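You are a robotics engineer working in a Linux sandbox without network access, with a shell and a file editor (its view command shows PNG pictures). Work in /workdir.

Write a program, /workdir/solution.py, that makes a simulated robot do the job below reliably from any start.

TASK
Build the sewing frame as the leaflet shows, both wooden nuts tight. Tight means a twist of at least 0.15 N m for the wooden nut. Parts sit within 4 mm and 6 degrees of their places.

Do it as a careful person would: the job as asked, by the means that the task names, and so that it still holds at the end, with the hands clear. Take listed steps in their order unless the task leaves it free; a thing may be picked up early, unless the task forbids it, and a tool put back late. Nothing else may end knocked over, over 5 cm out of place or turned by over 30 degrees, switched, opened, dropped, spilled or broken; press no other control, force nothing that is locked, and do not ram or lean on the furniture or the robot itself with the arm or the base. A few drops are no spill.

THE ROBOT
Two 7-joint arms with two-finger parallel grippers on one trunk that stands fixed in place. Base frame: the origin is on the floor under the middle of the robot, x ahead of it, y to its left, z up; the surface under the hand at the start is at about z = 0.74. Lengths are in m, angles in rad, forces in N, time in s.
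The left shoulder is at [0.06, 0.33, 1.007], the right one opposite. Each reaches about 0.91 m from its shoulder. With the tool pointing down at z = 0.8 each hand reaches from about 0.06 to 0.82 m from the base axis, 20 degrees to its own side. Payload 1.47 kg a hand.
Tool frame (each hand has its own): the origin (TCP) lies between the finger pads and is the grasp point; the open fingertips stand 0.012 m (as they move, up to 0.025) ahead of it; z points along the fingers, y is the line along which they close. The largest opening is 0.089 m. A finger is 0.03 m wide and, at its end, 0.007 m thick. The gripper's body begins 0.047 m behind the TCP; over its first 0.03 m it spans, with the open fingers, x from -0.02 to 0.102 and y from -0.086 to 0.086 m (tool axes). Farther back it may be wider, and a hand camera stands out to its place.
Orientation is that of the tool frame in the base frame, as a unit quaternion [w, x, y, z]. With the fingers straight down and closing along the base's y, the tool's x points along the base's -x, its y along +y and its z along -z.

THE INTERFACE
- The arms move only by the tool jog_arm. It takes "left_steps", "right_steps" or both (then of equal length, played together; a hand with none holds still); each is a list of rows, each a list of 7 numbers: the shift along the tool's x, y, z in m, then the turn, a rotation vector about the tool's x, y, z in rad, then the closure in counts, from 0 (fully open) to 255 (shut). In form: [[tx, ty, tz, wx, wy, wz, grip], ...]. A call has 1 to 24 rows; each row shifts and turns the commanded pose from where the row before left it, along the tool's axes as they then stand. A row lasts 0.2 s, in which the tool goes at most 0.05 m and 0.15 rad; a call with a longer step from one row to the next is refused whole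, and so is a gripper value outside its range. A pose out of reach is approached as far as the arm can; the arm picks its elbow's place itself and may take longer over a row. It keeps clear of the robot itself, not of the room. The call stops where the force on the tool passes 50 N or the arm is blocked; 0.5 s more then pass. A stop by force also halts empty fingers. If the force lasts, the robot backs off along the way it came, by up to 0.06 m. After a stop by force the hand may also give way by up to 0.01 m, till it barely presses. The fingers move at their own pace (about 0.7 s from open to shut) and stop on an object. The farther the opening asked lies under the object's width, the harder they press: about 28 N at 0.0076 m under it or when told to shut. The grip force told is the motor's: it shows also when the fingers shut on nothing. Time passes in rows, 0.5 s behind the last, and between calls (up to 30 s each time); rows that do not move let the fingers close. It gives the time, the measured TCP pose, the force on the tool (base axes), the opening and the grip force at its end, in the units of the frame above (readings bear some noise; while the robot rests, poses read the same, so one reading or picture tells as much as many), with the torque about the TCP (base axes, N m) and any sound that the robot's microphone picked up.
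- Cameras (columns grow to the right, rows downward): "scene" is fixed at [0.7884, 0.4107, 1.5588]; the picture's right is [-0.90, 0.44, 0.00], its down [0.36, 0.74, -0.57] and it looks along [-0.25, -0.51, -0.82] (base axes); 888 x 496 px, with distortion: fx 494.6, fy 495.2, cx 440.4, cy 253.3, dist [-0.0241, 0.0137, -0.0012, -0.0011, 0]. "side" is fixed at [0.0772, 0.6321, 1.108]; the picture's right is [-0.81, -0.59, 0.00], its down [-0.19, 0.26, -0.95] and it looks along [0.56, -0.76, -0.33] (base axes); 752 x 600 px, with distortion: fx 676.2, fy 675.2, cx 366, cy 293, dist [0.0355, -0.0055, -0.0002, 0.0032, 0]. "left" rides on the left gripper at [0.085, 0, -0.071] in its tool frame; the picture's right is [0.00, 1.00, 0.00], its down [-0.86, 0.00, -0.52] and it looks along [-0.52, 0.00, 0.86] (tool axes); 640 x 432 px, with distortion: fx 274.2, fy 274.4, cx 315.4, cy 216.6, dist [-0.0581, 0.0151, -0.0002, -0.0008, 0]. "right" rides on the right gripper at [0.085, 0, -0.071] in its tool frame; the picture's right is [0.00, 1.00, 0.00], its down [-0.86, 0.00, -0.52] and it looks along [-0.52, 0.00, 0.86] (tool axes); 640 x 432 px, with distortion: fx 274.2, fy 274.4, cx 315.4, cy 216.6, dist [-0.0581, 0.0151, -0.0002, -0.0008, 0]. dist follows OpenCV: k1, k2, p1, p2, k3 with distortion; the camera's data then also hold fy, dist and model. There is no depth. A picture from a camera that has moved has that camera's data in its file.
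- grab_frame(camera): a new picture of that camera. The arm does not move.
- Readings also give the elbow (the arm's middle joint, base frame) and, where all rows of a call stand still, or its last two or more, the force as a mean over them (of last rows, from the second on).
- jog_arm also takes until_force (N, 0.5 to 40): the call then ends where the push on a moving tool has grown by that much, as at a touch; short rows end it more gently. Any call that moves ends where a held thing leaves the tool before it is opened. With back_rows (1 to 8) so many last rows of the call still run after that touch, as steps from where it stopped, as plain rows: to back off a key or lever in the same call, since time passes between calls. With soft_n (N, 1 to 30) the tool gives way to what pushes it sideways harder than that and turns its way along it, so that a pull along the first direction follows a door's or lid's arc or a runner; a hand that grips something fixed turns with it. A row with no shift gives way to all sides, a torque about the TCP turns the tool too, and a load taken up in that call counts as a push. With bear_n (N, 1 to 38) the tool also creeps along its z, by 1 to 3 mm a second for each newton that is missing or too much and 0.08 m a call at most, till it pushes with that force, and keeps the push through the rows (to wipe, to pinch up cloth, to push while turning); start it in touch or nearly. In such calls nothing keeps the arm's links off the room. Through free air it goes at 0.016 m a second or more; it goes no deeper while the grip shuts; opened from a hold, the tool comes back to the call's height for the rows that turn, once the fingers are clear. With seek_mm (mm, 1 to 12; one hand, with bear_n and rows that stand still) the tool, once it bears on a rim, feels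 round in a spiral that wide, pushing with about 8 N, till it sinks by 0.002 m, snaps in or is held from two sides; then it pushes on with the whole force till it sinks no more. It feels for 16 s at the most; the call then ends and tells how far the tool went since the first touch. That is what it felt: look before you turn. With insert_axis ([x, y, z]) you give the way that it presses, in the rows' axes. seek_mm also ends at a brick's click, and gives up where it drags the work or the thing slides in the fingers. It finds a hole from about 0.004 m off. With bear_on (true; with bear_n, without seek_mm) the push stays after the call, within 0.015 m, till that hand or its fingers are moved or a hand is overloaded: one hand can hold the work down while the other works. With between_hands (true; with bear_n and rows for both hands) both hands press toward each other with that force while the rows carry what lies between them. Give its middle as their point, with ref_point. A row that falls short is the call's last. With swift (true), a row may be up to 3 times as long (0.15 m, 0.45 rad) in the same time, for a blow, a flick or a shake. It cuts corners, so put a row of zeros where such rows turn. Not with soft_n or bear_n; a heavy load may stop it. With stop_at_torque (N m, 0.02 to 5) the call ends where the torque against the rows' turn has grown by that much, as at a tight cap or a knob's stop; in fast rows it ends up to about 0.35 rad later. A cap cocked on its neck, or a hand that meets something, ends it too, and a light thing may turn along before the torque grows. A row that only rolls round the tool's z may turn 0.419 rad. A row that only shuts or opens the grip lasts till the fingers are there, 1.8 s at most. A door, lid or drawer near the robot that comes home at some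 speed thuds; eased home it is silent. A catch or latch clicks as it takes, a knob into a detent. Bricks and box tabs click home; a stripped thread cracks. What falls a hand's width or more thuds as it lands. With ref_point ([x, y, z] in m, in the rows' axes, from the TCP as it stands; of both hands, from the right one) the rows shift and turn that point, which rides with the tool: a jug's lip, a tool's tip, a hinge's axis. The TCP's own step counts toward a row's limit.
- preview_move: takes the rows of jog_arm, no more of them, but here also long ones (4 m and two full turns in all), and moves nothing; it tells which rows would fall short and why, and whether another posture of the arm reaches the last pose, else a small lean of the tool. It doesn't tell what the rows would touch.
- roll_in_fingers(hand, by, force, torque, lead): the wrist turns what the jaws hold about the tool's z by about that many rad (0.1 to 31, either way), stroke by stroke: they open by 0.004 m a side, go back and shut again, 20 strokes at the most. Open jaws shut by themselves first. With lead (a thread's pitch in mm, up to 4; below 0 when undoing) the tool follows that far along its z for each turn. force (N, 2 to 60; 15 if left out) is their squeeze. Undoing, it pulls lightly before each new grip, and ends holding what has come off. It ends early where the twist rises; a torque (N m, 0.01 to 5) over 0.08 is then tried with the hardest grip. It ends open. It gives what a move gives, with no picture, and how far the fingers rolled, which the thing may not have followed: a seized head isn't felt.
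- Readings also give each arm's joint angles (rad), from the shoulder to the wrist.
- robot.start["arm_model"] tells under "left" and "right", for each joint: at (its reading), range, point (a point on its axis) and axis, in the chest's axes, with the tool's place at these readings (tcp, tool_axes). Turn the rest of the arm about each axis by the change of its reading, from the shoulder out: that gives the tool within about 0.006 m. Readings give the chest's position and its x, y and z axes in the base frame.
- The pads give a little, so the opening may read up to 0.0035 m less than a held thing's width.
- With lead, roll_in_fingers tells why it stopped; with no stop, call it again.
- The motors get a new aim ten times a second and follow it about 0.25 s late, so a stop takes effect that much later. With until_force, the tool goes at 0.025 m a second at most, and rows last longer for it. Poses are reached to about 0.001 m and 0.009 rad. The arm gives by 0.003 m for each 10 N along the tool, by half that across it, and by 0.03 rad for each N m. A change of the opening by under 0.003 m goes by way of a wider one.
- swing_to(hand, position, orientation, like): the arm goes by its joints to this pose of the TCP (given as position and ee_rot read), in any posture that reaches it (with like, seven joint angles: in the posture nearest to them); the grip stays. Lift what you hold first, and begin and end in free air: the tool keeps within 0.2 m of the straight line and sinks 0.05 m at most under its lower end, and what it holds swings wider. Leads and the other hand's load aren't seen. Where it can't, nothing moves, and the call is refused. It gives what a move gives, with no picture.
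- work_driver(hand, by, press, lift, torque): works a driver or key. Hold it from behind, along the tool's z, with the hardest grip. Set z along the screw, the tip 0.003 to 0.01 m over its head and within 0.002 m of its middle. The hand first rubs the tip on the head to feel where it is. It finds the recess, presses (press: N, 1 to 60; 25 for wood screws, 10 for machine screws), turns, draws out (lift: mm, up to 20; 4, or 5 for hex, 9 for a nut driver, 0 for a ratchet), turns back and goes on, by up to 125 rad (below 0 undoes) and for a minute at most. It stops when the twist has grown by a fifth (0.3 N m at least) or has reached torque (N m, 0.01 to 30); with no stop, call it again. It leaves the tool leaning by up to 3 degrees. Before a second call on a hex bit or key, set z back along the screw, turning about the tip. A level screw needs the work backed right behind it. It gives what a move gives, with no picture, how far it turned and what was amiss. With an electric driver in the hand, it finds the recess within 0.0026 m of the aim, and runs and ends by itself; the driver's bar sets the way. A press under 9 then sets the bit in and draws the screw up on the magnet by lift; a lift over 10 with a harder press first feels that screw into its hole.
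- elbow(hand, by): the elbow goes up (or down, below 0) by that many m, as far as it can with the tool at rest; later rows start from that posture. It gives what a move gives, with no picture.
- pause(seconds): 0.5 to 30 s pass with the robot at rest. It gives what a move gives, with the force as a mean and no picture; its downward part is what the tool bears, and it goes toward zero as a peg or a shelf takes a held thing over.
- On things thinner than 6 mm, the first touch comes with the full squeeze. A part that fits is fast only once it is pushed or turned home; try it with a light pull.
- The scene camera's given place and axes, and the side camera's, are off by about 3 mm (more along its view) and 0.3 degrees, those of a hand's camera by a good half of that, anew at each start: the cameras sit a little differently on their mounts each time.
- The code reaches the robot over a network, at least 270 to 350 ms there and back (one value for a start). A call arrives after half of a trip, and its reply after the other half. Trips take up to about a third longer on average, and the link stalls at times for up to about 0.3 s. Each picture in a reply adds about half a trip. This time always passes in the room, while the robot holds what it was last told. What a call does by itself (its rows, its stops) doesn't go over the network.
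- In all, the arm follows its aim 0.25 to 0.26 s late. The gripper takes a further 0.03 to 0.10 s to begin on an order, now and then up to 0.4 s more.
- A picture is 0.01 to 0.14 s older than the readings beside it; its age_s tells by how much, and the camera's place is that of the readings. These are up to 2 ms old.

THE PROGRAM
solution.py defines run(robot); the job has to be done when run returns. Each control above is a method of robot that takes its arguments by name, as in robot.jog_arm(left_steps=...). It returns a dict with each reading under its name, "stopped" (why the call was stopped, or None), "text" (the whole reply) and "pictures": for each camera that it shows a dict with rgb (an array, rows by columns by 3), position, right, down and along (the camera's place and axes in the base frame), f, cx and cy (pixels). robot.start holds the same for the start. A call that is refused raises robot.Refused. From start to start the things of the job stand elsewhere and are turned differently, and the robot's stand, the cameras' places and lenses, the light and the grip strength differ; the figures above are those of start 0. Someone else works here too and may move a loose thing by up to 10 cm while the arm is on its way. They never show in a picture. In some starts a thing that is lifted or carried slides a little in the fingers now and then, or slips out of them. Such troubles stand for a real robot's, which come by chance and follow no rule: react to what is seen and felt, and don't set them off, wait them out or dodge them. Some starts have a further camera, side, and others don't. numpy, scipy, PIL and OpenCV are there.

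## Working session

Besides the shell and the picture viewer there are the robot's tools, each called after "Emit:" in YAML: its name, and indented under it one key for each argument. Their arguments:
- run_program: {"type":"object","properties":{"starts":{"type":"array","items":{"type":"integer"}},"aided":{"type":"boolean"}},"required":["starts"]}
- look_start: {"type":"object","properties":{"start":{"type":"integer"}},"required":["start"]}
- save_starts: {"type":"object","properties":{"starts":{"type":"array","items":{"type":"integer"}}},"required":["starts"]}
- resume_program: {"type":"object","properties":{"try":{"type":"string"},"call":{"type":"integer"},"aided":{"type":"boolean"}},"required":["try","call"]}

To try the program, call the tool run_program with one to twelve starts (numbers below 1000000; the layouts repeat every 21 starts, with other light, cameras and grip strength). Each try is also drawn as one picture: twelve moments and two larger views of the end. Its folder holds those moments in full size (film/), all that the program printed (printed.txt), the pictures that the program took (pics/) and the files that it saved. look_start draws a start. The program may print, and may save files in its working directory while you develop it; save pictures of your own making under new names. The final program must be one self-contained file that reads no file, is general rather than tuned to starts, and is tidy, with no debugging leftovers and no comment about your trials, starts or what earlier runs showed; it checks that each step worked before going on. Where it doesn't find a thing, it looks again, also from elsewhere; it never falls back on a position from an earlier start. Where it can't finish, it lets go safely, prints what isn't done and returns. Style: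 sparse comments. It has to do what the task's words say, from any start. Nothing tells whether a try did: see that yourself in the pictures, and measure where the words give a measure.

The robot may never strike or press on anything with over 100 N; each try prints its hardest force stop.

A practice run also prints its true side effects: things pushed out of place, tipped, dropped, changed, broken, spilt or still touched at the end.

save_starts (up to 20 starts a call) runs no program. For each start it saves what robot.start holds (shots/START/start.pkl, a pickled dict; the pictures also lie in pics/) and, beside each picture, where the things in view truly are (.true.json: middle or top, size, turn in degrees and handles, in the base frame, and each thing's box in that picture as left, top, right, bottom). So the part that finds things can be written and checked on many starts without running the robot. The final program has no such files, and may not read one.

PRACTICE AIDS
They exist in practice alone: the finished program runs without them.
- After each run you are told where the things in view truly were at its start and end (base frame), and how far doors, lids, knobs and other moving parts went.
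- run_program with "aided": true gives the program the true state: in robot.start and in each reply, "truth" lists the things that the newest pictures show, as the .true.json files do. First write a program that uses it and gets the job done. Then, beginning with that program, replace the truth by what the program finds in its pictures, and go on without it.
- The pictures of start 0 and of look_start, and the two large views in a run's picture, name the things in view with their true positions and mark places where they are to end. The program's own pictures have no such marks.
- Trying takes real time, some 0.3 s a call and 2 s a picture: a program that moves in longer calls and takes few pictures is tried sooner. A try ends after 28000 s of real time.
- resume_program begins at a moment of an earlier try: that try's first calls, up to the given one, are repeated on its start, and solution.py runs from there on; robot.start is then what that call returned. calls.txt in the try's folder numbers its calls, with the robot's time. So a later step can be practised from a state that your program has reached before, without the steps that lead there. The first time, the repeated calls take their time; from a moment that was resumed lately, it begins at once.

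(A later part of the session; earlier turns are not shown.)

```bash
cd /workdir && cat src/g_job.py
```

```text
# ---------------------------------------------------------------- the bench: moving about and looking

INVENTORY = {"peg block": 1, "upright block": 1, "crossbar": 1, "upright": 2, "strip": 1, "book": 1, "nut": 2,
             "key": 3, "peg": 3}
CONFIRMED = 0.4
TALLEST = 0.93


class Bench:
    """Both hands and what is known about the things on the table."""

    def __init__(self, robot):
        self.hands = [Hand(robot, name) for name in HANDS]
        self.parts, self.ghosts = [], []
        self.setbacks = 0
        self.surveyed, self.clearings = False, 7
        self.keep_above = 0.995
        self.side_wall = -0.475
        self.ground = None

    def all(self, kind):
        return [part for part in self.parts if part.kind == kind]

    def one(self, kind):
        return self.all(kind)[0]

    def loose(self, kind):
        return [part for part in self.all(kind) if not part.seat]

    def missing(self, kind):
        return INVENTORY[kind] - len(self.all(kind)) + len(self.loose(kind))

    def next_kind(self):
        return next((kind for kind in RECIPES if self.missing(kind)), None)

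    def seats(self, kind):
        """The empty seats for a kind of part, by number; on a crossbar that isn't fitted yet, where they will be."""
        recipe, taken = RECIPES[kind], [part.seat for part in self.all(kind)]
        fitted = [base.T for base in self.all(recipe.base) if base.seat or base.kind == "bed"]
        base = fitted[0] if fitted else self.seats(recipe.base)[1]
        return {k: base @ pose(np.array(at) * MM) for k, at in enumerate(recipe.seats, 1) if k not in taken}

    def other(self, hand):
        return self.hands[1 - self.hands.index(hand)]

    def covers(self):
        return self.parts + [hand.fingers() for hand in self.hands if hand.load]

    def blocks(self, hand, skip=None, alone=False):
        room = [block_between((0.2, -1, 0.5), (1.5, 1, self.keep_above)),
                block_between((-0.5, -1, 0), (1.5, self.side_wall, 1.06)),
                block_between(hand.arm.shoulder - [0.065, 0.065, 0.5], hand.arm.shoulder + [0.065, 0.065, -0.11])]
        other = self.other(hand)
        room += other.blocks() if other.load and not alone else other.blocks_at_home
        return room + [block_of(p) for p in self.parts if p is not skip]

    def travel(self, hand, goal):
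        other = self.other(hand)
        if goal is not hand.home and not other.load:
            self.park(other)
        blocks = self.blocks(hand, hand.load) + (other.blocks() if goal is hand.home else [])
        path = hand.arm.path(hand.aim, goal, hand.balls(), blocks)
        if path is None:
            raise Trouble("no free path")
        self.straighten(hand)
        turned = np.cumsum(np.linalg.norm(rotvec(path[1:, :3, :3] @ path[:-1, :3, :3].swapaxes(1, 2)), axis=1))
        for piece in np.split(path, 1 + np.flatnonzero(np.diff(turned // 1.0))):
            if not hand.follow(piece) or np.linalg.norm(hand.T[:3, 3] - piece[-1, :3, 3]) > 0.015:
                raise Trouble("a move was cut short")
            if abs(hand.joints[2]) > 0.35:
                hand.send("elbow", hand=hand.name, by=0.2)
        self.straighten(hand)

    def straighten(self, hand, drift=0.2):
        """The elbow wanders as the tool moves; a swing on the spot brings it back."""
        if abs(hand.joints[2]) >= drift and not hand.load:
            try:
                hand.swing(hand.aim)
            except Trouble:
                pass

    def park(self, hand):
        if not hand.parked:
            self.travel(hand, hand.home)

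    def look(self, hands, point, distance, slope, unlike=(), skip=None):
        """A picture of a point from about that distance and slope, from another side than the given views."""
        choices = []
        for hand in hands:
            poses = []
            for turn, lean, far in itertools.product(np.arange(-2, 2.1, 0.4), np.arange(-0.6, 1.1, 0.15), (1, 1.3)):
                T = pose(axes=tool_axes(hand.arm.bearing(point) + turn, lean))
                camera = T @ hand.camera
                poses.append(shifted(T, point - carry(camera, unit(np.array([0, -0.2, 1])) * distance * far)))
            poses = np.array(poses)
            strain, room = hand.arm.judge(poses, hand.balls(), self.blocks(hand, hand.load))
            eyes = (poses @ hand.camera)[:, :3, 3]
            sight = unit(eyes - point)
            cost = strain + 100 * (room.min(1) < 0.015) + 3 * np.exp(-np.maximum(room.min(1), 0) / 0.02)
            cost += ((np.arcsin(sight[:, 2]) - slope) / 0.25) ** 2 + 3 * np.linalg.norm(eyes - point, axis=1) / distance
            cost += np.linalg.norm(poses[:, :3, 3] - hand.T[:3, 3], axis=1) + 0.5 * self.setbacks * CHANCE.random(len(cost))
            for view in unlike:
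                cost += 4 * np.exp(-((sight - unit(view.eye - point)) ** 2).sum(1) / 0.4)
                cost += 1.0 * np.exp(-((poses[:, :3, 1] - view.T[:3, 0]) ** 2).sum(1) / 0.5)
            for cover in self.covers():
                if cover is not skip:
                    cost += 6 * cover.hides(point, eyes, 0.008) * (cover.distance(point) > 0.008)
            choices += [(c, hand, T) for c, T in zip(cost, poses) if c < 100]
        for _, hand, T in sorted(choices, key=lambda choice: choice[0])[:3]:
            try:
                self.travel(hand, T)
            except Trouble:
                continue
            return hand.picture()
        return None

    def sweep(self, spots, distance, slope):
        """Pictures of spots around the bed, each by the hand on its side."""
        views, middle = [], self.one("bed").middle
        for hand in self.hands:
            for dx, dy in spots:
                point = np.r_[middle[:2] + [dx, hand.side * dy], TABLE]
                views += filter(None, [self.look([hand], point, distance, slope, views[-1:])])
        return views

    def overview(self):
        return self.sweep(((-0.13, 0.15), (0.0, 0.03), (0.14, 0.16)), 0.39, 1.35)

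    def find_bed(self, views):
        everywhere = np.array([[0.2, -0.35], [0.95, 0.3]])
        for spot in ((0.55, 0.05), (0.4, -0.1), (0.7, -0.1), None):
            for hand in self.hands:
                found = find("bed", 1, [v for v in views if v.mount is hand.mount], [], everywhere, [(False, TABLE)])
                if found and found[0].merit > SURE:
                    return found[0]
            if spot:
                views += filter(None, [self.look([hand], np.r_[spot, TABLE], 0.42, 1.3) for hand in self.hands])
        raise Trouble("the bed wasn't found")

    def survey(self):
        views = [hand.first_view for hand in self.hands]
        for hand in self.hands:
            hand.swing(shifted(hand.home, Z * 0.015))
        self.parts = [self.find_bed(views)]
        bed = self.one("bed")
        views += self.overview()
        calibrate([bed], views, self.parts)
        self.parts.append(find_leaflet(views, self.parts, bed))
        for kind in INVENTORY:
            self.gather(kind, views)
            if kind == "crossbar":
                calibrate([p for p in self.parts if p.kind != "leaflet" and lean_of(p.T) < 0.1], views, self.parts)
        self.ground = np.array([p.middle[:2] for p in self.parts if p.kind != "leaflet"])
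        self.side_wall = min(self.side_wall, self.ground[:, 1].min() - 0.125)
        self.surveyed, self.keep_above = True, TABLE

    def area(self):
        return self.one("bed").middle[:2] + np.array([[-0.28, -0.39], [0.28, 0.42]])

    def gather(self, kind, views):
        rests = [(False, TABLE + 0.018)] * (kind == "key") + [(False, TABLE)]
        rests += [(True, TABLE + h) for h in (0.003, 0.03, 0.016)] * (kind in LYING)
        rests += [(False, TABLE + 0.03)] * (kind in RECIPES)
        if self.surveyed and kind == self.next_kind():
            self.gather_in_seats(kind, views)
        missing = INVENTORY[kind] - len(self.all(kind))
        if missing > 0:
            ghosts = [ghost for ghost in self.ghosts if ghost.kind == kind]
            self.parts += [part for part in find(kind, missing, views, self.parts, self.area(), rests)
                           if part.merit > SURE or not overlaps(part, ghosts)]

    def gather_in_seats(self, kind, views):
        """Finds parts that are in an empty seat, or part of the way in."""
        half = RECIPES[kind].depth / 2 * MM
        for seat in self.seats(kind).values():
            part = Part(kind, shifted(seat, Z * half))
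            if len(self.all(kind)) < INVENTORY[kind]:
                fit(part, views, self.parts, askew(part, half + 2 * MM))
                part.merit, shown = likeness(part, views, self.parts)
                afresh = shown > 0.7 and not overlaps(part, self.all(kind))
                if afresh and part.merit > SURE and part.T[2, 3] > seat[2, 3] - 2.5 * MM:
                    self.parts.append(part)

    def lose(self, part):
        """Forgets a part that a close look didn't find."""
        self.parts.remove(part)
        self.ghosts.append(part)
        raise Trouble(f"the {part.kind} isn't where it was")

    def resurvey(self, kinds):
        """Checks the loose things, and the seated parts of these kinds, and looks for what is gone."""
        self.keep_above = TALLEST
        views = self.overview()
        bed = self.one("bed")
        if not self.track(bed, views, on_table(0.004, 0.02)):
            self.move(bed, self.find_bed(views).T)
        for part in [p for p in self.parts if p.kind in INVENTORY]:
            merit, shown = likeness(part, views, self.parts)
            if part.seat:
                odd = part.kind in kinds and shown > 1 and merit < (0.2 if part.studied else LIKELY)
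                if odd and not self.inspect(part, views):
                    part.seat = None
            elif shown > 0.7:
                if part.merit < SURE or not self.track(part, views, on_table(0.003, 0.02), widen=(1,)):
                    self.parts.remove(part)
        for kind in INVENTORY:
            self.gather(kind, views)
        self.keep_above = TABLE

    def search(self, kind):
        """Looks closer and from other sides for the missing parts of a kind."""
        views, self.ghosts = [], [ghost for ghost in self.ghosts if CHANCE.random() < 0.7]
        for spots, distance, slope in ((((-0.1, 0.06), (-0.1, 0.24), (0.1, 0.24), (0.12, 0.04)), 0.31, 1.3),
                                       (((0.0, 0.0), (0.0, 0.15), (-0.18, 0.12), (0.18, 0.14)), 0.38, 0.9)):
            self.keep_above = TALLEST
            views += self.sweep(spots, distance, slope)
            self.gather(kind, views)
            self.keep_above = TABLE + 0.05
            spots = [colour_spots(kind, resting(kind, kind in LYING, TABLE + h), views, self.area(), 12) for h in (0, 0.03)]
            perches = [shifted(seat, Z * RECIPES[kind].depth * MM) for seat in self.seats(kind).values()]
            suspects = (Part(kind, T) for T in itertools.chain(perches, *zip(*spots)))
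            for suspect in itertools.islice((s for s in suspects if self.unexplained(s, views)), 3):
                if len(self.all(kind)) < INVENTORY[kind]:
                    (self.parts if self.study(suspect) > SURE else self.ghosts).append(suspect)
            self.keep_above = TABLE
            if len(self.all(kind)) == INVENTORY[kind]:
                return

    def unexplained(self, suspect, views):
        """Whether several views show the part's colour there, and no known thing behind it accounts for that."""
        points, colour = core_points(suspect), COLOURS[suspect.kind]
        alike = [part for part in self.parts if COLOURS.get(part.kind, colour) is colour]
        votes = [view.match(suspect.kind, points) * view.sees(points, self.parts)
                 * view.sees(points + 0.2 * unit(points - view.eye), alike) for view in views]
        return np.mean(votes, axis=1).sum() > 0.7 and not overlaps(suspect, self.all(suspect.kind) + self.ghosts)

    def move(self, part, T):
        """Sets a part's pose; what is built on the bed goes along with it."""
        for rider in self.parts:
            if part.kind == "bed" and rider.seat:
                rider.T = T @ inverse(part.T) @ rider.T
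        part.T = T

    def track(self, part, views, freedom, pivot=None, widen=(1, 3, 6)):
        """Refits a part, ever more widely, till the pictures confirm it. False, and no change, if they don't."""
        for scale in widen:
            trial, covers = Part(part.kind, part.T), [c for c in self.covers() if c is not part]
            support = fit(trial, views, covers, freedom * scale, pivot)
            if support > 0.17 + 0.09 * scale and likeness(trial, views, covers)[0] > LIKELY:
                self.move(part, trial.T)
                return True
        return False

    def judged(self, part, views, freedom, pivot=None):
        """A refitted copy of a part; its merit is low if the edges disagree in any direction."""
        trial, covers = Part(part.kind, part.T), [c for c in self.covers() if c is not part]
        support = fit(trial, views, covers, freedom, pivot)
        trial.merit = likeness(trial, views, covers)[0] * min(1, support / (0.3 if part.kind == "upright" else 0.55))
        return trial

    def refit(self, part, views, freedoms, pivot=None):
        """Fits a part with each of the freedoms, then any way up; a later fit has to be clearly better."""
        best = Part(part.kind, part.T)
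        best.merit = 0.15
        for freedom in freedoms:
            trial = self.judged(part, views, freedom, pivot)
            best = trial if trial.merit > best.merit + 0.06 else best
        if best.merit < SURE and len(views) > 1:
            start, part.T = part.T, tumble(part, views, [c for c in self.covers() if c is not part], pivot)
            trial, part.T = self.judged(part, views, on_table(MM)), start
            best = trial if trial.merit > max(best.merit + 0.12, 0.45) else best
        part.T = best.T
        return best.merit

    def inspect(self, part, views):
        """Whether a part sits at its believed pose, at the right height."""
        start, merits = part.T, []
        sideways = on_table(2.5 * MM) if len(views) > 2 else moves([(views[0].T[:3, 0], 2 * MM)])
        for lift in (0, 0.006):
            part.T = shifted(start, Z * lift)
            merits.append(self.judged(part, views, np.vstack([moves([(Z, 1.5 * MM + lift / 4)]), sideways])).merit)
        part.T = start
        return merits[0] > max(0.45, merits[1] - 0.08)

    def turn_tenon(self, upright, views):
        """Finds how an upright is turned about its own axis."""
        covers, trials = [c for c in self.covers() if c is not upright], []
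        for turn in AROUND[:6]:
            trial = Part("tenon", upright.T @ level(0, 0, 0, turn))
            x, y, z = trial.T[:3, :3].T
            fit(trial, views, covers, moves([(x, 2 * MM), (y, 2 * MM)], [(z, 0.14)]))
            tally = np.array([0.0, 10.0])
            for view in views:
                edges = Edges(view, trial, covers, 3)
                offset, worth = edges.nearest(1.5)
                weight = edges.weight * ((edges.points - trial.T[:3, 3]) @ z < 21.5 * MM)
                tally += weight @ (worth * np.exp(-(offset / 0.8) ** 2)), weight.sum()
            trials.append((tally[0] / tally[1], yaw_of(inverse(upright.T) @ trial.T)))
        merit, turn = max(trials)
        if merit > 0.3:
            upright.T = upright.T @ level(0, 0, 0, wrap(turn, np.pi / 2))

    def study(self, part):
        """Close looks from three sides at a part whose pose is in doubt. Returns how well they bear it out."""
        views = []
        for slope in (1.2, 0.7, 0.7):
            views += filter(None, [self.look(self.hands, part.middle, 0.17 + part.shape.size.max() / 4, slope, views, part)])
        if not views:
            return 0.0
        settle(part, views, self.parts, 0.008)
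        part.merit = self.refit(part, views, [on_table(MM, 0.01), askew(part, 0.006)])
        part.studied = True
        return part.merit

    def check_tenon(self, upright):
        """An upright's turn only shows from the side."""
        views = list(filter(None, [self.look(self.hands, carry(upright.T, Z * 0.01), 0.2, 0.7, (), upright)]))
        if not self.track(upright, views, on_table(0.008), widen=(1,)):
            self.lose(upright)
        self.turn_tenon(upright, views)
```

```bash
cd /workdir && cat src/h_build.py src/z_dev.py
```

```text
# ---------------------------------------------------------------- the job

class Job(Bench):
    PATIENCE = 8
    TORQUE = 0.28
    THREAD, SPIN = 0.010, 4 * np.pi

    def options(self, part, grips, skip=None, later=()):
        """Each hand with its usable grips and its obstacles, among them parts that will stand there later."""
        grips, extra = list(grips), [block_of(p) for p in later]
        rooms = [(hand, self.blocks(hand, skip or part, True) + extra) for hand in self.hands]
        return [(hand, usable(hand, part, grips, blocks, self.setbacks), blocks) for hand, blocks in rooms]

    def plans(self, part, seats, skip=None, later=()):
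        options = self.options(part, fitting_grips(part, RECIPES[part.kind].lean), skip, later)
        return [cheapest(plan_move(hand, part, grips, likes(part.kind, seat), blocks) for hand, grips, blocks in options)
                for seat in seats]

    def choose(self, kind):
        """The next part and seat: the easiest, but of the uprights the harder one, while there is room."""
        loose, seats = self.loose(kind), self.seats(kind)
        for part, number in itertools.product(loose, seats):
            if self.started(part, seats[number]):
                return part, number
        costs = np.array([[plan.cost if plan else 15 for plan in self.plans(part, seats.values())] for part in loose])
        rows, columns = optimize.linear_sum_assignment(costs)
        k = np.argsort(costs[rows, columns])[-1 if kind == "upright" else 0]
        return loose[rows[k]], list(seats)[columns[k]]

    def free_spots(self, part, up):
        """Poses on the bare table, amid the places where things stood, the roomiest first."""
        hull = cv2.convexHull(np.float32(self.ground * 1000))
        low, high = self.ground.min(0), self.ground.max(0)
        points = [p for p in np.mgrid[low[0]:high[0]:0.02, low[1]:high[1]:0.02].reshape(2, -1).T
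                  if cv2.pointPolygonTest(hull, (1000 * p).tolist(), True) > 10]
        rest = inverse(level_frame(part, up))
        rest[2, 3] -= carry(rest, part.shape.corners)[:, 2].min()
        yaws = [0] if lean_of(rest) < 0.1 and part.kind in ROUND else AROUND[::3]
        spots = [level(*p, TABLE, yaw_of(self.one("bed").T) + yaw) @ rest for p in points for yaw in yaws]
        balls = np.array([part_balls(part, T) for T in spots])
        room = clearance(balls[..., :3], balls[0, :, 3], [block_of(p) for p in self.parts if p is not part]).min(1)
        chosen = []
        for k in np.argsort(-room)[:(room > 0.008).sum()]:
            if len(chosen) < 10 + 2 * len(yaws) and all(np.linalg.norm(spots[k] - T) > 0.06 for T in chosen):
                chosen.append(spots[k])
        return chosen

    def relay(self, part, seat=None, later=(), patient=True):
        """Sets a part down where it can be taken with a better grip; if it is hemmed in, a neighbour first."""
        if seat is None:
            seat = min(self.seats(part.kind).values(), key=lambda T: np.linalg.norm(T[:3, 3] - part.middle))
        standing = not part.lying
        options, routes = self.options(part, fitting_grips(part, 1) if standing else lifting_grips(part)), []
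        for spot in self.free_spots(part, part.T[2, :3]):
            goals = likes(part.kind, spot) if standing else spot[None]
            first = cheapest(plan_move(hand, part, grips, goals, blocks) for hand, grips, blocks in options)
            there = Part(part.kind, spot)
            if first and np.linalg.norm(there.middle - part.middle) > 0.06:
                second = self.plans(there, [seat], part, later)[0] or self.plan_hand_over(there, seat, part)[1]
                routes += [(first.cost + second.cost, first)] if second else []
        if routes:
            plan = min(routes, key=lambda route: route[0])[1]
            self.take(plan)
            return self.set_down(plan.hand, plan.seat)
        near = [p for kind in RECIPES for p in self.loose(kind) if p is not part and p.distance(part.middle) < 0.1]
        if not (patient and near):
            raise Trouble(f"no hand can take the {part.kind}")
        near.sort(key=lambda p: p.distance(part.middle))
        self.relay(near[self.setbacks % len(near)], None, later, False)

    def clear_ahead(self):
        """Fetches the small parts that would be out of reach behind the standing frame."""
        frame = [Part(kind, seat) for kind in ("upright", "crossbar") for seat in self.seats(kind).values()]
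        for part in self.loose("nut") + self.loose("peg"):
            options = self.options(part, lifting_grips(part) if part.lying else fitting_grips(part, 1), None, frame)
            if self.clearings > 0 and not any(grips and grips[0].cost < 16 for _, grips, _ in options):
                self.clearings -= 1
                return self.relay(part, None, frame)
        self.clearings = 0

    def plan_hand_over(self, part, seat, skip=None):
        """For a part on its side: plans for the hand that lifts it and for the hand that fits it."""
        best = None, None
        if part.lying:
            seated = Part(part.kind, seat)
            finals = list(fitting_grips(seated, RECIPES[part.kind].lean))
            options = self.options(part, lifting_grips(part), skip)
            for (giver, grips, _), (taker, _, blocks) in zip(options, options[::-1]):
                pairs = ((grip, partners(grip, finals)) for grip in grips)
                for grip, second in itertools.islice((pair for pair in pairs if pair[1]), 4):
                    plan = plan_move(taker, seated, second, likes(part.kind, seat), blocks)
                    if plan and plan is cheapest([best[1], plan]):
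                        best = Plan(grip.cost, giver, part, grip, None), plan._replace(part=part)
        return best

    def meeting(self, giver, grip):
        """A pose of the giver's load, low over the table, at which the other hand can come in with that grip."""
        part, taker, tool = giver.load, self.other(giver), inverse(giver.held)
        up, across = -unit(tool[:3, 2] + grip.T[:3, 2]), unit(grip.T[:3, 2] - tool[:3, 2])
        middle = inverse(pose(grip.T[:3, 3], np.c_[np.cross(across, up), across, up]))
        centre = self.one("bed").middle
        places = itertools.product(centre[0] + np.array([-0.14, -0.07, 0]), centre[1] + np.array([-0.05, 0.05, 0.15]),
                                   (0.87, 0.94, 1.01), np.arange(-1.2, 1.3, 0.4) + np.pi * (giver.side < 0), (-0.3, 0, 0.3))
        poses = np.array([level(*place) @ pose(axes=rotation(X * roll)) @ middle for *place, roll in places])
        costs, balls = 12 * poses[:, 2, 3] + CHANCE.random(len(poses)) * self.setbacks, hand_balls(grip.width + SPARE)
        for hand, T, body in ((giver, tool, giver.balls()), (taker, grip.T, balls), (taker, backed(grip.T), balls)):
            strain, room = hand.arm.judge(poses @ T, body, self.blocks(hand, part, True))
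            costs += strain + 100 * (room.min(1) < 0.015) + 4 * np.exp(-np.maximum(room.min(1), 0) / 0.02)
        for k in np.argsort(costs)[:(costs < 100).sum()]:
            links = giver.arm.blocks(giver.arm.joints((poses[k] @ tool)[None])[0][0], poses[k] @ tool, giver.gap)[:-2]
            if taker.arm.judge(np.array([poses[k] @ grip.T, poses[k] @ backed(grip.T)]), balls, links)[1].min() > 0.03:
                return poses[k]
        raise Trouble("the hands can't meet")

    def hand_over(self, giver, plan):
        taker, part, grip = plan.hand, plan.part, plan.grip
        self.travel(giver, self.meeting(giver, grip) @ inverse(giver.held))
        taker.want_gap(grip.width + SPARE)
        self.travel(taker, backed(part.T @ grip.T))
        x, y, z = giver.T[:3, :3].T
        slides = [moves([(z, slide), (x, slide)], [(y, turn)]) for slide, turn in ((0.004, 0.06), (SLIDE, 0.3))]
        views = [giver.picture(), taker.picture()]
        self.refit(part, views, [np.vstack([slide, moves([(y, 1.5 * MM)])]) for slide in slides], carry(giver.T, giver.PADS))
        giver.held = inverse(giver.T) @ part.T
        taker.glide(backed(part.T @ grip.T, 0.035))
        try:
            if not taker.glide(part.T @ grip.T, pace=0.003, until_force=4):
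                raise Trouble("the hands didn't meet well")
            taker.grasp(part, grip)
        finally:
            empty = giver if taker.load else taker
            empty.release()
            empty.glide(backed(empty.aim))

    def reach(self, plan):
        """Puts the open fingers around a part."""
        hand, part, grip = plan.hand, plan.part, plan.grip
        hand.want_gap(grip.width + grip.spare)
        self.travel(hand, shifted(part.T @ grip.T, Z * RISE))
        self.straighten(hand, 0.03)
        spins = part.kind in ("peg", "upright") and not part.lying
        if not self.track(part, [hand.picture()], on_table(0.006, 0 if spins else 0.08), widen=(1, 2)):
            self.lose(part)
        hand.glide(shifted(part.T @ grip.T, Z * 0.035))
        if hand.lower(0.035 + MM * part.lying, 5, 0.003):
            if hand.T[2, 3] > (part.T @ grip.T)[2, 3] + 2.5 * MM:
                raise Trouble(f"something is in the way of the {part.kind}")
            hand.rise(MM)

    def take(self, plan):
        self.reach(plan)
        plan.hand.grasp(plan.part, plan.grip)
        plan.hand.rise(RISE)

    def side_view(self, hand, base, own):
        """The other hand's picture of a load, shifted to agree with what is known of the base."""
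        other, part = self.other(hand), hand.load
        view = self.look([other], carry(part.T, Z * 0.005), 0.22, 0.5, [own], part) if other.parked else other.picture()
        if view and base:
            twin, covers = Part(base.kind, base.T), [c for c in self.covers() if c is not base]
            if fit(twin, [view], covers, moves([(axis, 2.5 * MM) for axis in view.T[:3, :2].T])) > CONFIRMED:
                view.given = base.T @ inverse(twin.T) @ view.given
        return view

    def sight(self, hand, base, helped):
        """Measures the base, and how the load sits in the fingers. One camera alone can't tell a slide."""
        part, views = hand.load, [hand.picture()]
        if base and not self.track(base, views, on_table(0.004, 0.02), widen=(1, 3)):
            raise Trouble(f"the {base.kind} isn't where it was")
        if helped:
            views += filter(None, [self.side_view(hand, base, views[0])])
        y = hand.T[:3, 1]
        x = unit(np.cross(y, Z))
        freedoms = [moves([(y, 2 * MM)])]
        if len(views) > 1:
            rest = moves([(y, 1.5 * MM)], [(x, 0.015)])
            freedoms = [np.vstack([moves([(Z, down), (x, along)], [(y, turn)]), rest])
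                        for down, along, turn in ((0.003, 0.002, 0.03), (SLIDE, 0.007, 0.06), (0.02, 0.012, 0.2))]
        self.refit(part, views, freedoms, carry(hand.T, hand.PADS))
        if base and part.kind == "upright" and len(views) > 1:
            self.turn_tenon(part, views[1:])
        before, hand.held = hand.held, inverse(hand.T) @ part.T
        if np.linalg.norm(hand.held[:3, 2] - before[:3, 2]) > 0.3:
            raise Trouble(f"the {part.kind} sits askew in the fingers")
        return views

    def set_down(self, hand, spot):
        part = hand.load
        self.travel(hand, shifted(spot @ inverse(hand.held), Z * 0.034))
        self.sight(hand, None, True)
        hand.glide(shifted(spot @ inverse(hand.held), Z * 0.02))
        hand.lower(0.04, 3)
        hand.release()
        part.T = pose(np.r_[part.T[:2, 3], spot[2, 3]], spot[:3, :3])
        hand.rise(RISE)

    def put(self, plan):
        """Carries the load into its seat and returns that seat as last measured."""
        hand, part, recipe = plan.hand, plan.part, RECIPES[plan.part.kind]
        base, depth = self.one(recipe.base), recipe.depth * MM
        place = inverse(base.T) @ plan.seat
        self.travel(hand, shifted(plan.seat @ inverse(hand.held), Z * (depth + 0.034)))
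        for attempt in range(5):
            views = self.sight(hand, base, part.kind == "upright" or attempt > 0)
            seat = min((base.T @ place @ level(0, 0, 0, a) for a in recipe.turns),
                       key=lambda T: abs(yaw_of(inverse(T) @ part.T)))
            if part.kind == "nut":
                stud = Part("stud", seat)
                fit(stud, views, self.covers(), on_table(MM))
                seat = stud.T
            if self.insert(hand, seat, 0.6 * MM * attempt):
                return seat
            self.sight(hand, None, True)
            if carry(part.T, part.shape.solids[-1 if part.kind == "key" else 0][0])[:, 2].max() < seat[2, 3] + depth - 4 * MM:
                return seat
            hand.rise(seat[2, 3] + depth + 0.034 - part.T[2, 3])
        raise Trouble(f"the {part.kind} won't go in")

    def insert(self, hand, seat, spread):
        """Lowers the load, in a few tries around the seat. True if it went all the way down."""
        part = hand.load
        rim = seat[2, 3] + RECIPES[part.kind].depth * MM
        floor = seat[2, 3] + self.THREAD * (part.kind == "nut")
        hand.glide(shifted(seat @ inverse(hand.held), Z * (rim - seat[2, 3] + 0.022)))
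        if hand.lower(0.019, 5, 0.003):
            hand.rise(0.003)
        for k in range(3):
            miss = seat[:3, 3] + k * (spread + 0.3 * MM) * rotation(Z * CHANCE.uniform(0, 7))[:, 0] - part.T[:3, 3]
            if np.linalg.norm(miss[:2]) > 0.8 * MM:
                hand.glide(shifted(hand.aim, 0.8 * miss * [1, 1, 0]))
            hand.lower(part.T[2, 3] - floor + 0.008, 5)
            if part.T[2, 3] > floor + 3 * MM:
                hand.press()
            if part.T[2, 3] < floor + 3 * MM:
                return True
            if part.T[2, 3] < rim - 4 * MM:
                break
            hand.rise(0.003)
        return False

    def screw(self, plan, number):
        """Runs a nut down its stud, from between the fingers, and tightens it."""
        hand, nut = plan.hand, plan.part
        stance = level(0, 0, 0, -yaw_of(plan.grip.T)) @ plan.grip.T
        stance[2, 3], hand.load = hand.T[2, 3] - nut.T[2, 3], None
        for _ in range(7):
            seat = self.seats("nut")[number]
            height = max(nut.T[2, 3] - seat[2, 3], MM)
            hand.glide(level(*seat[:3, 3] + Z * height, yaw_of(hand.aim)) @ stance)
            turn = hand.roll
            if stance[2, 2] > -0.995:
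                turn = functools.partial(hand.crank, seat[:3, 3], pace=0.066 if height > 0.005 else 0.022)
            if not turn(self.SPIN, self.TORQUE):
                nut.T = shifted(seat, Z * (height - self.SPIN / (2 * np.pi) * PITCH))
            elif self.nut_height(nut, number, hand.picture()) < 2.5 * MM:
                return
            else:
                turn(-4, self.TORQUE)
        raise Trouble("a nut won't tighten")

    def nut_height(self, nut, number, view):
        """How far a nut on its stud stands above the crossbar."""
        self.track(self.one("crossbar"), [view], on_table(0.004, 0.02), widen=(1,))
        seat, covers, trials = self.seats("nut")[number], [c for c in self.parts if c is not nut], []
        across = view.T[:3, 0]
        freedom = np.vstack([moves([(Z, 0.007), (across, 0.003)], [(Z, 0.14)]), moves([(np.cross(across, Z), MM)])])
        for turn in AROUND[:3]:
            trials.append(Part("nut", seat @ level(0, 0, 0.004, turn)))
            fit(trials[-1], [view], covers, freedom)
            trials[-1].merit = likeness(trials[-1], [view], covers)[0]
        best = max(trials, key=lambda trial: trial.merit)
        if best.merit < LIKELY:
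            self.lose(nut)
        nut.T = best.T
        return nut.T[2, 3] - seat[2, 3]

    def fit_next(self, kind):
        if len(self.all(kind)) < INVENTORY[kind]:
            self.search(kind)
        if not self.loose(kind):
            raise Trouble(f"no loose {kind} was found")
        if kind == "upright" and self.clearings:
            return self.clear_ahead()
        part, number = self.choose(kind)
        seat = self.seats(kind)[number]
        doubtful = self.setbacks or part.merit < SURE or lean_of(part.T) > 0.03 or self.started(part, seat)
        if doubtful and self.study(part) < LIKELY:
            self.lose(part)
        if kind != "nut" and self.home(part, seat):
            part.seat, self.setbacks = number, 0
            return
        if kind == "upright" and not part.lying:
            self.check_tenon(part)
        lift, plan = self.plan_hand_over(part, seat)
        plan = plan or self.plans(part, [seat])[0]
        if plan is None:
            return self.relay(part, seat)
        if kind == "nut" and self.started(part, seat) and part.T[2, 3] < seat[2, 3] + self.THREAD + 3 * MM:
            self.reach(plan)
        else:
            self.take(lift or plan)
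            if lift:
                self.hand_over(lift.hand, plan)
            seat = self.put(plan)
        if kind == "nut":
            self.screw(plan, number)
        else:
            plan.hand.release()
            part.T = seat
        plan.hand.rise(RISE)
        if not self.inspect(part, [hand.picture() for hand in self.hands if not hand.parked]):
            raise Trouble(f"the {kind} doesn't look seated")
        part.seat, self.setbacks = number, 0

    @staticmethod
    def home(part, seat):
        away = part.middle - carry(seat, part.shape.middle)
        return np.linalg.norm(away[:2]) < 3.5 * MM and abs(away[2]) < 2.5 * MM and lean_of(part.T) < 0.09

    @staticmethod
    def started(part, seat):
        """Whether a part is in this seat, or part of the way in."""
        away = part.T[:3, 3] - seat[:3, 3]
        return np.linalg.norm(away[:2]) < 0.006 and abs(away[2]) < RECIPES[part.kind].depth * MM + 0.005

    def let_go(self, hand):
        """Frees a hand after trouble and lifts it clear."""
        part = hand.load
        if part and hand.gap > hand.width - 3 * MM:
            hand.rise(0.04)
            for spot in self.free_spots(part, -hand.held[2, :3])[:6]:
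                try:
                    return self.set_down(hand, spot)
                except Trouble:
                    if hand.gap < hand.width - 3 * MM:
                        break
            else:
                hand.lower(0.25, 4, 0.005)
        if part:
            self.parts.remove(part)
        if hand.closure == 255:
            hand.release()
        if hand.T[2, 3] < 0.98:
            hand.rise(RISE)

    def recover(self):
        for hand in sorted(self.hands, key=lambda hand: hand.load is not None):
            try:
                self.let_go(hand)
                self.park(hand)
            except Trouble:
                hand.load = None

    def build(self):
        stale = False
        for _ in range(70):
            try:
                if not self.surveyed:
                    self.survey()
                elif not self.next_kind():
                    self.resurvey(("strip", "key", "nut", "peg"))
                elif stale:
                    self.resurvey([self.next_kind()])
                stale = False
                if not self.next_kind():
                    return
                self.fit_next(self.next_kind())
            except Trouble as trouble:
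                print(f"Trouble: {trouble}.")
                self.setbacks, stale = self.setbacks + 1, True
                self.recover()
                if self.setbacks > self.PATIENCE:
                    return

    def finish(self):
        for hand in self.hands:
            try:
                self.park(hand)
            except Trouble:
                print(f"The {hand.name} hand stays where it is.")
        left = [f"{self.missing(kind)} x {kind}" for kind in RECIPES if self.missing(kind)]
        print("Not fitted: " + ", ".join(left) if left else "The sewing frame is built.")


def run(robot):
    job = Job(robot)
    job.build()
    job.finish()


# ================================================================ development logging
import sys, pickle, time, traceback, functools
_NAMES={'frame bed':'bed','gate strip':'strip','sewing key':'key','cord peg':'peg','wooden nut':'nut','miniature book':'book','frame leaflet':'leaflet'}
_LOG=open('log.txt','w'); _EV=[]; _S={'job':None,'n':0,'truth':[],'pics':0,'t':0}
np.set_printoptions(suppress=True,linewidth=200)
def _p(*a): print(*a,file=_LOG,flush=True)
def _mm(v): return '['+' '.join('%.1f'%(x*1000) for x in v)+']'
def _vs(part):
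    c=[t for t in _S['truth'] if _NAMES.get(t['name'],t['name'])==part.kind and 'centre' in t]
    if not c: return ''
    t=min(c,key=lambda t:np.linalg.norm(np.array(t['centre'])-part.middle))
    per={'nut':45,'upright':90,'peg':1}.get(part.kind,180)
    return '%s true-belief %s yaw %.1f tilt %s/%.1f'%(part.kind,_mm(np.array(t['centre'])-part.middle),wrap(t['yaw']-np.degrees(yaw_of(part.T)),per),t['tilt'],np.degrees(lean_of(part.T)))
class _Proxy:
    def __init__(s,r): s.r=r; s.start=r.start; s.Refused=r.Refused; s.keys=set(r.start)
    def __getattr__(s,name):
        def f(**k):
            _S['n']+=1
            try: r=getattr(s.r,name)(**k)
            except s.r.Refused as e: _p('  #%d %s REFUSED %s'%(_S['n'],name,e)); _S['n']-=1; raise
            if r.get('truth'): _S['truth']=r['truth']
            job=_S['job']
            if name=='grab_frame':
                _S['pics']+=1; _p('  #%d pic%d %s'%(_S['n'],_S['pics'],k['camera'])); return r
            h=k.get('hand') or ('left' if 'left_steps' in k else 'right' if 'right_steps' in k else None)
            if h is None or h+'_position' not in r: _p('  #%d %s'%(_S['n'],name)); return r
            opt={a:b for a,b in k.items() if not a.endswith('_steps') and a not in('hand','like','orientation','position')}
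            extra=[l for l in r['text'].split('\n') if l and not l.startswith(('t:','left','right','chest','truth')) and len(l)<400]
            extra=[l[:260] for l in extra if not l.startswith((' ','{','[','stops so far'))][:4]
            _p('  #%d t%.0f %s %s n%d %s %s F%s M%s w%.1f q3 %.2f q7 %.1f %s'%(_S['n'],r['t'],name[:4],h[0],len(k.get(h+'_steps',[])),opt or '',_mm(r[h+'_position']),r[h+'_force'],r[h+'_moment'],r[h+'_gripper_width']*1000,r[h+'_joint angles'][2],r[h+'_joint angles'][6],' | '.join(extra)))
            return r
        return f
def _snap(tag):
    job=_S['job']
    _EV.append(dict(tag=tag,pics=_S['pics'],n=_S['n'],truth=_S['truth'],parts=[(p.kind,p.T.copy(),p.seat) for p in job.parts],
        side_wall=job.side_wall,hands={h.name:dict(aim=h.aim,closure=h.closure,camera=h.camera,T=h.T,gap=h.gap,mount=h.mount.copy(),held=h.held,load=job.parts.index(h.load) if h.load in job.parts else None) for h in job.hands}))
def _wrap(cls,name):
    g=getattr(cls,name)
    def f(self,*a,**k):
        part=next((x.part if isinstance(x,Plan) else x.load if isinstance(x,Hand) else x for x in a if isinstance(x,(Plan,Part,Hand))),None)
        plan=next((x for x in a if isinstance(x,Plan)),None)
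        _p('>',name,part.kind+_mm(part.middle) if part else [x for x in a if isinstance(x,str)] or '','%s cost %.1f lean %.0f w %.0f'%(plan.hand.name,plan.cost,np.degrees(np.arcsin(plan.grip.T[2,0])),plan.grip.width*1000)+'+%.0f'%(plan.grip.spare*1000) if plan else '')
        try: r=g(self,*a,**k)
        except Trouble as e: _p('< TROUBLE',name,e,_vs(part) if part else ''); _snap(name+'!'); raise
        _p('<',name,_vs(part) if part else '',r if isinstance(r,(bool,str,np.bool_)) else '%.2f'%r if isinstance(r,float) else ''); _snap(name)
        if name in('survey','resurvey','search'):
            for p in self.parts: _p('    =',p.kind,_mm(p.middle),'%.2f'%p.merit,'done'*bool(p.seat),_vs(p)[len(p.kind):])
            for h in self.hands: _p('    mount',_mm(h.mount[:3,3]),_mm(rotvec(h.mount[:3,:3])))
        return r
    setattr(cls,name,f)
for _n in ('survey','study','take','put','insert','relay','resurvey','search','screw','verify','let_go','set_down','inspect','check_tenon','clear_ahead','hand_over','nudge'):
    if hasattr(Job,_n): _wrap(Job,_n)
_fit=fit
def fit(part,views,*a,**k):
    T=part.T.copy(); m=part.middle; r=_fit(part,views,*a,**k)
    if sys._getframe(1).f_code.co_name in('track','judged','inspect','side_view','put','nut_height') and 'resurvey' not in (sys._getframe(2).f_code.co_name,sys._getframe(3).f_code.co_name): _p('    fit %.2f l%.2f v%d moved %s %s %s'%(r,likeness(part,views,a[0])[0],len(views),_mm(part.middle-m),np.degrees(rotvec(part.T[:3,:3]@T[:3,:3].T)).round(1),_vs(part))); _snap('fit')
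    return r
_pic=Hand.picture
def _picture(self):
    v=_pic(self); _snap('pic '+self.name)
    if self.load: _p('    held',_vs(self.load))
    return v
Hand.picture=_picture
_init=Job.__init__
def _ini(self,robot): _init(self,robot); _S['job']=self
Job.__init__=_ini
_run=run
def run(robot):
    t=time.process_time()
    pickle.dump({k:v for k,v in robot.start.items() if k not in('pictures','text')},open('start.pkl','wb'))
    try:
        _run(_Proxy(robot))
    except Exception: _p(traceback.format_exc()); print(traceback.format_exc()[-600:])
    finally: _verdict(); pickle.dump(_EV,open('trace.pkl','wb')); _p('cpu',time.process_time()-t,'pics',_S['pics'])


def _verdict():
    try:
        job=_S['job']; truth=[]
        for cam in ('scene','left','right'):
            truth+=[t for t in job.hands[0].robot.r.grab_frame(camera=cam).get('truth') or [] if 'size' in t]
        for e in _EV[::-1][:12]: truth+=[t for t in e['truth'] if t['name'] in('sewing key','gate strip') and t['centre'][2]<0.7745 and t['centre'][2]>0.765]
        if not truth: return
        b=[t for t in truth if t['name']=='frame bed'][0]; B=level(*b['centre'][:2],TABLE,np.radians(b['yaw'])); out=[]
        bed=job.one('bed').T
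        if np.linalg.norm(bed[:2,3]-B[:2,3])<0.002 and abs(wrap(yaw_of(bed)-yaw_of(B)))<0.012: B=level(*B[:3,3],yaw_of(bed))
        for k,r in RECIPES.items():
            for at in r.seats:
                p=carry(B,(np.array(at)+([0,-22,150] if r.base=='crossbar' else 0))*MM+SHAPES[k].middle)
                c=[t for t in truth if _NAMES.get(t['name'],t['name'])==k]
                t=min(c,key=lambda t:np.linalg.norm(t['centre']-p)) if c else None
                out.append((k,1000*np.linalg.norm(t['centre']-p),t['tilt']) if t else (k,999,0))
        bad=[o for o in out if o[1]>3.5 or 5<o[2]<175 or (o[2]>5 and o[0] in('key','peg','upright'))]
        s='VERDICT %s worst %.1f %s'%('BAD' if bad else 'ok',max(o[1] for o in out),[(k,round(d),t) for k,d,t in bad]); print(s); _p(s)
    except Exception: _p(traceback.format_exc())
```

```bash
cd /workdir && ls runs | tail -12 && d=$(ls -d runs/022*start3*| head -1) && echo $d && awk '/^> screw/{c++} c>=1' $d/log.txt | grep -n "^> screw\|^< screw" | head; awk '/^> screw/{c++} c==2' $d/log.txt | cut -c1-210 | head -40
```

```text
021_start12
021_start3
022_start11
022_start12
022_start13
022_start14
022_start15
022_start17
022_start18
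022_start19
022_start3
022_start9
runs/022_start3
1:> screw nut[694.3 -245.5 922.3] right cost 1.9 lean 0 w 39+14
15:< screw nut true-belief [-0.6 -2.0 0.1] yaw 0.2 tilt 0/0.0 
103:> screw nut[693.4 -243.7 913.9] right cost 4.4 lean 0 w 39+14
111:< screw nut true-belief [-0.8 -1.9 -0.0] yaw 0.2 tilt 0/0.0 
143:> screw nut[692.1 -14.3 922.8] right cost 10.6 lean 20 w 39+14
256:< screw nut true-belief [1.0 -1.1 0.1] yaw -0.1 tilt 1/0.0 
> screw nut[693.4 -243.7 913.9] right cost 4.4 lean 0 w 39+14
  #290 t718 jog_ r n1  [694.0 -243.5 934.3] F[-0.4, 0.0, -0.3] M[-0.05, -0.02, 0.0] w53.3 q3 -0.01 q7 1.9 
  #291 t730 roll r n0 {'by': 12.566370614359172, 'torque': 0.28, 'lead': 2.0} [694.0 -243.8 934.8] F[-0.1, 0.7, -0.1] M[0.05, 0.01, -0.02] w59.5 q3 -0.06 q7 2.1 fingers rolled: 0.192 | strokes: 2 | stopped: the
  #292 pic59 right
    fit 0.66 l0.67 v1 moved [-0.1 -0.2 0.0] [ 0.   0.  -0.1] crossbar true-belief [-0.3 -2.0 0.0] yaw -0.4 tilt 0/0.0
    fit 0.99 l0.78 v1 moved [0.8 -0.1 -4.0] [ 0.   0.  10.5] nut true-belief [-0.8 -1.9 -0.0] yaw 0.2 tilt 0/0.0
    fit 0.99 l0.78 v1 moved [0.8 -0.1 -3.9] [ 0.   0.  -4.4] nut true-belief [-0.8 -1.9 -0.1] yaw 0.0 tilt 0/0.0
    fit 0.27 l0.42 v1 moved [0.3 -0.2 -3.5] [0.  0.  6.4] nut true-belief [-0.3 -1.8 -0.5] yaw 19.3 tilt 0/0.0
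< screw nut true-belief [-0.8 -1.9 -0.0] yaw 0.2 tilt 0/0.0 
  #293 t733 jog_ r n5  [693.9 -244.3 985.0] F[-0.5, -0.4, -0.4] M[0.0, -0.04, 0.0] w59.3 q3 -0.07 q7 2.1 
  #294 pic60 right
> inspect nut[693.8 -243.1 913.0] 
    fit 0.98 l0.82 v1 moved [-0.1 0.1 0.0] [0. 0. 0.] nut true-belief [-0.7 -1.9 -0.1] yaw 0.2 tilt 0/0.0
    fit 0.98 l0.90 v1 moved [-0.1 0.1 -5.9] [0. 0. 0.] nut true-belief [-0.7 -1.9 -0.1] yaw 0.2 tilt 0/0.0
< inspect nut true-belief [-0.8 -1.9 -0.0] yaw 0.2 tilt 0/0.0 True
> take nut[559.5 198.7 747.0] right cost 10.6 lean 20 w 39+14
  #295 t736 jog_ r n10  [637.4 -57.6 975.9] F[-0.5, 0.2, -0.1] M[0.04, 0.03, -0.01] w53.0 q3 0.13 q7 1.6 
  #296 t740 jog_ r n11  [575.5 142.8 944.5] F[0.2, 0.3, -0.5] M[0.0, -0.04, 0.01] w53.0 q3 0.27 q7 1.0 
  #297 t742 jog_ r n5  [558.9 198.0 819.6] F[1.0, 0.7, 0.8] M[0.0, -0.04, 0.0] w53.0 q3 0.26 q7 1.0 
  #298 t743 swin r n0  [557.8 198.2 820.8] F[0.4, 0.1, 0.1] M[0.02, -0.01, 0.04] w53.0 q3 -0.00 q7 0.8 
  #299 pic61 right
    fit 0.97 l0.97 v1 moved [-0.4 0.3 0.0] [ 0.   0.  -0.8] nut true-belief [-0.1 0.0 0.0] yaw -0.4 tilt 0/0.0
  #300 t744 jog_ r n1  [557.5 197.8 806.5] F[0.2, -0.2, -0.2] M[-0.03, 0.02, -0.01] w53.5 q3 -0.01 q7 0.8 
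  #301 t748 jog_ r n12 {'until_force': 5} [557.3 198.3 771.1] F[0.1, 0.1, -0.7] M[0.01, 0.0, -0.02] w53.3 q3 -0.02 q7 0.9 
  #302 t749 jog_ r n1  [557.4 198.2 771.4] F[0.5, 0.5, 0.0] M[-0.01, 0.01, -0.01] w38.3 q3 -0.02 q7 0.9 
  #303 t751 jog_ r n5  [557.0 198.6 820.2] F[0.6, 0.6, -1.1] M[-0.01, 0.01, -0.03] w38.3 q3 -0.01 q7 0.8 
< take nut true-belief [0.2 0.0 0.2] yaw -5.3 tilt 0/0.1 
> put nut[558.8 199.0 795.8] right cost 10.6 lean 20 w 39+14
  #304 t755 jog_ r n17  [690.2 -12.4 988.4] F[-0.6, 0.2, -0.4] M[0.01, -0.01, -0.03] w38.3 q3 -0.09 q7 0.7 
  #305 pic62 right
    held nut true-belief [-1.1 -0.8 -0.3] yaw -5.4 tilt 0/0.2
    fit 0.90 l0.91 v1 moved [-0.4 -1.3 0.0] [ 0.   0.  -0.2] crossbar true-belief [0.1 -0.8 0.0] yaw -0.2 tilt 0/0.0
    fit 0.56 l0.22 v1 moved [0.0 0.2 0.0] [0. 0. 0.] nut true-belief [-1.1 -0.9 -0.3] yaw -5.4 tilt 0/0.2
    fit 1.00 l0.00 v1 moved [0.0 0.0 0.0] [0. 0. 0.] 
> insert nut[693.1 -11.1 964.3] 
  #306 t756 jog_ r n1  [689.9 -14.5 977.2] F[0.3, -0.6, 0.5] M[0.0, -0.02, 0.0] w38.3 q3 -0.09 q7 0.7 
  #307 t759 jog_ r n7 {'until_force': 5} [689.7 -14.3 958.9] F[-0.2, 0.1, -0.9] M[0.01, 0.0, -0.05] w38.3 q3 -0.09 q7 0.7 
  #308 t762 jog_ r n14 {'until_force': 5} [690.1 -14.2 947.2] F[0.6, -0.3, 0.9] M[-0.02, -0.1, 0.0] w38.3 q3 -0.09 q7 0.7 stopped in row 14 (right hand): the force on the tool changed by as much as was asked; t
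< insert nut true-belief [-0.1 0.3 0.2] yaw -5.3 tilt 0/0.3 True
< put nut true-belief [-0.1 0.3 0.2] yaw -5.3 tilt 0/0.3 
```

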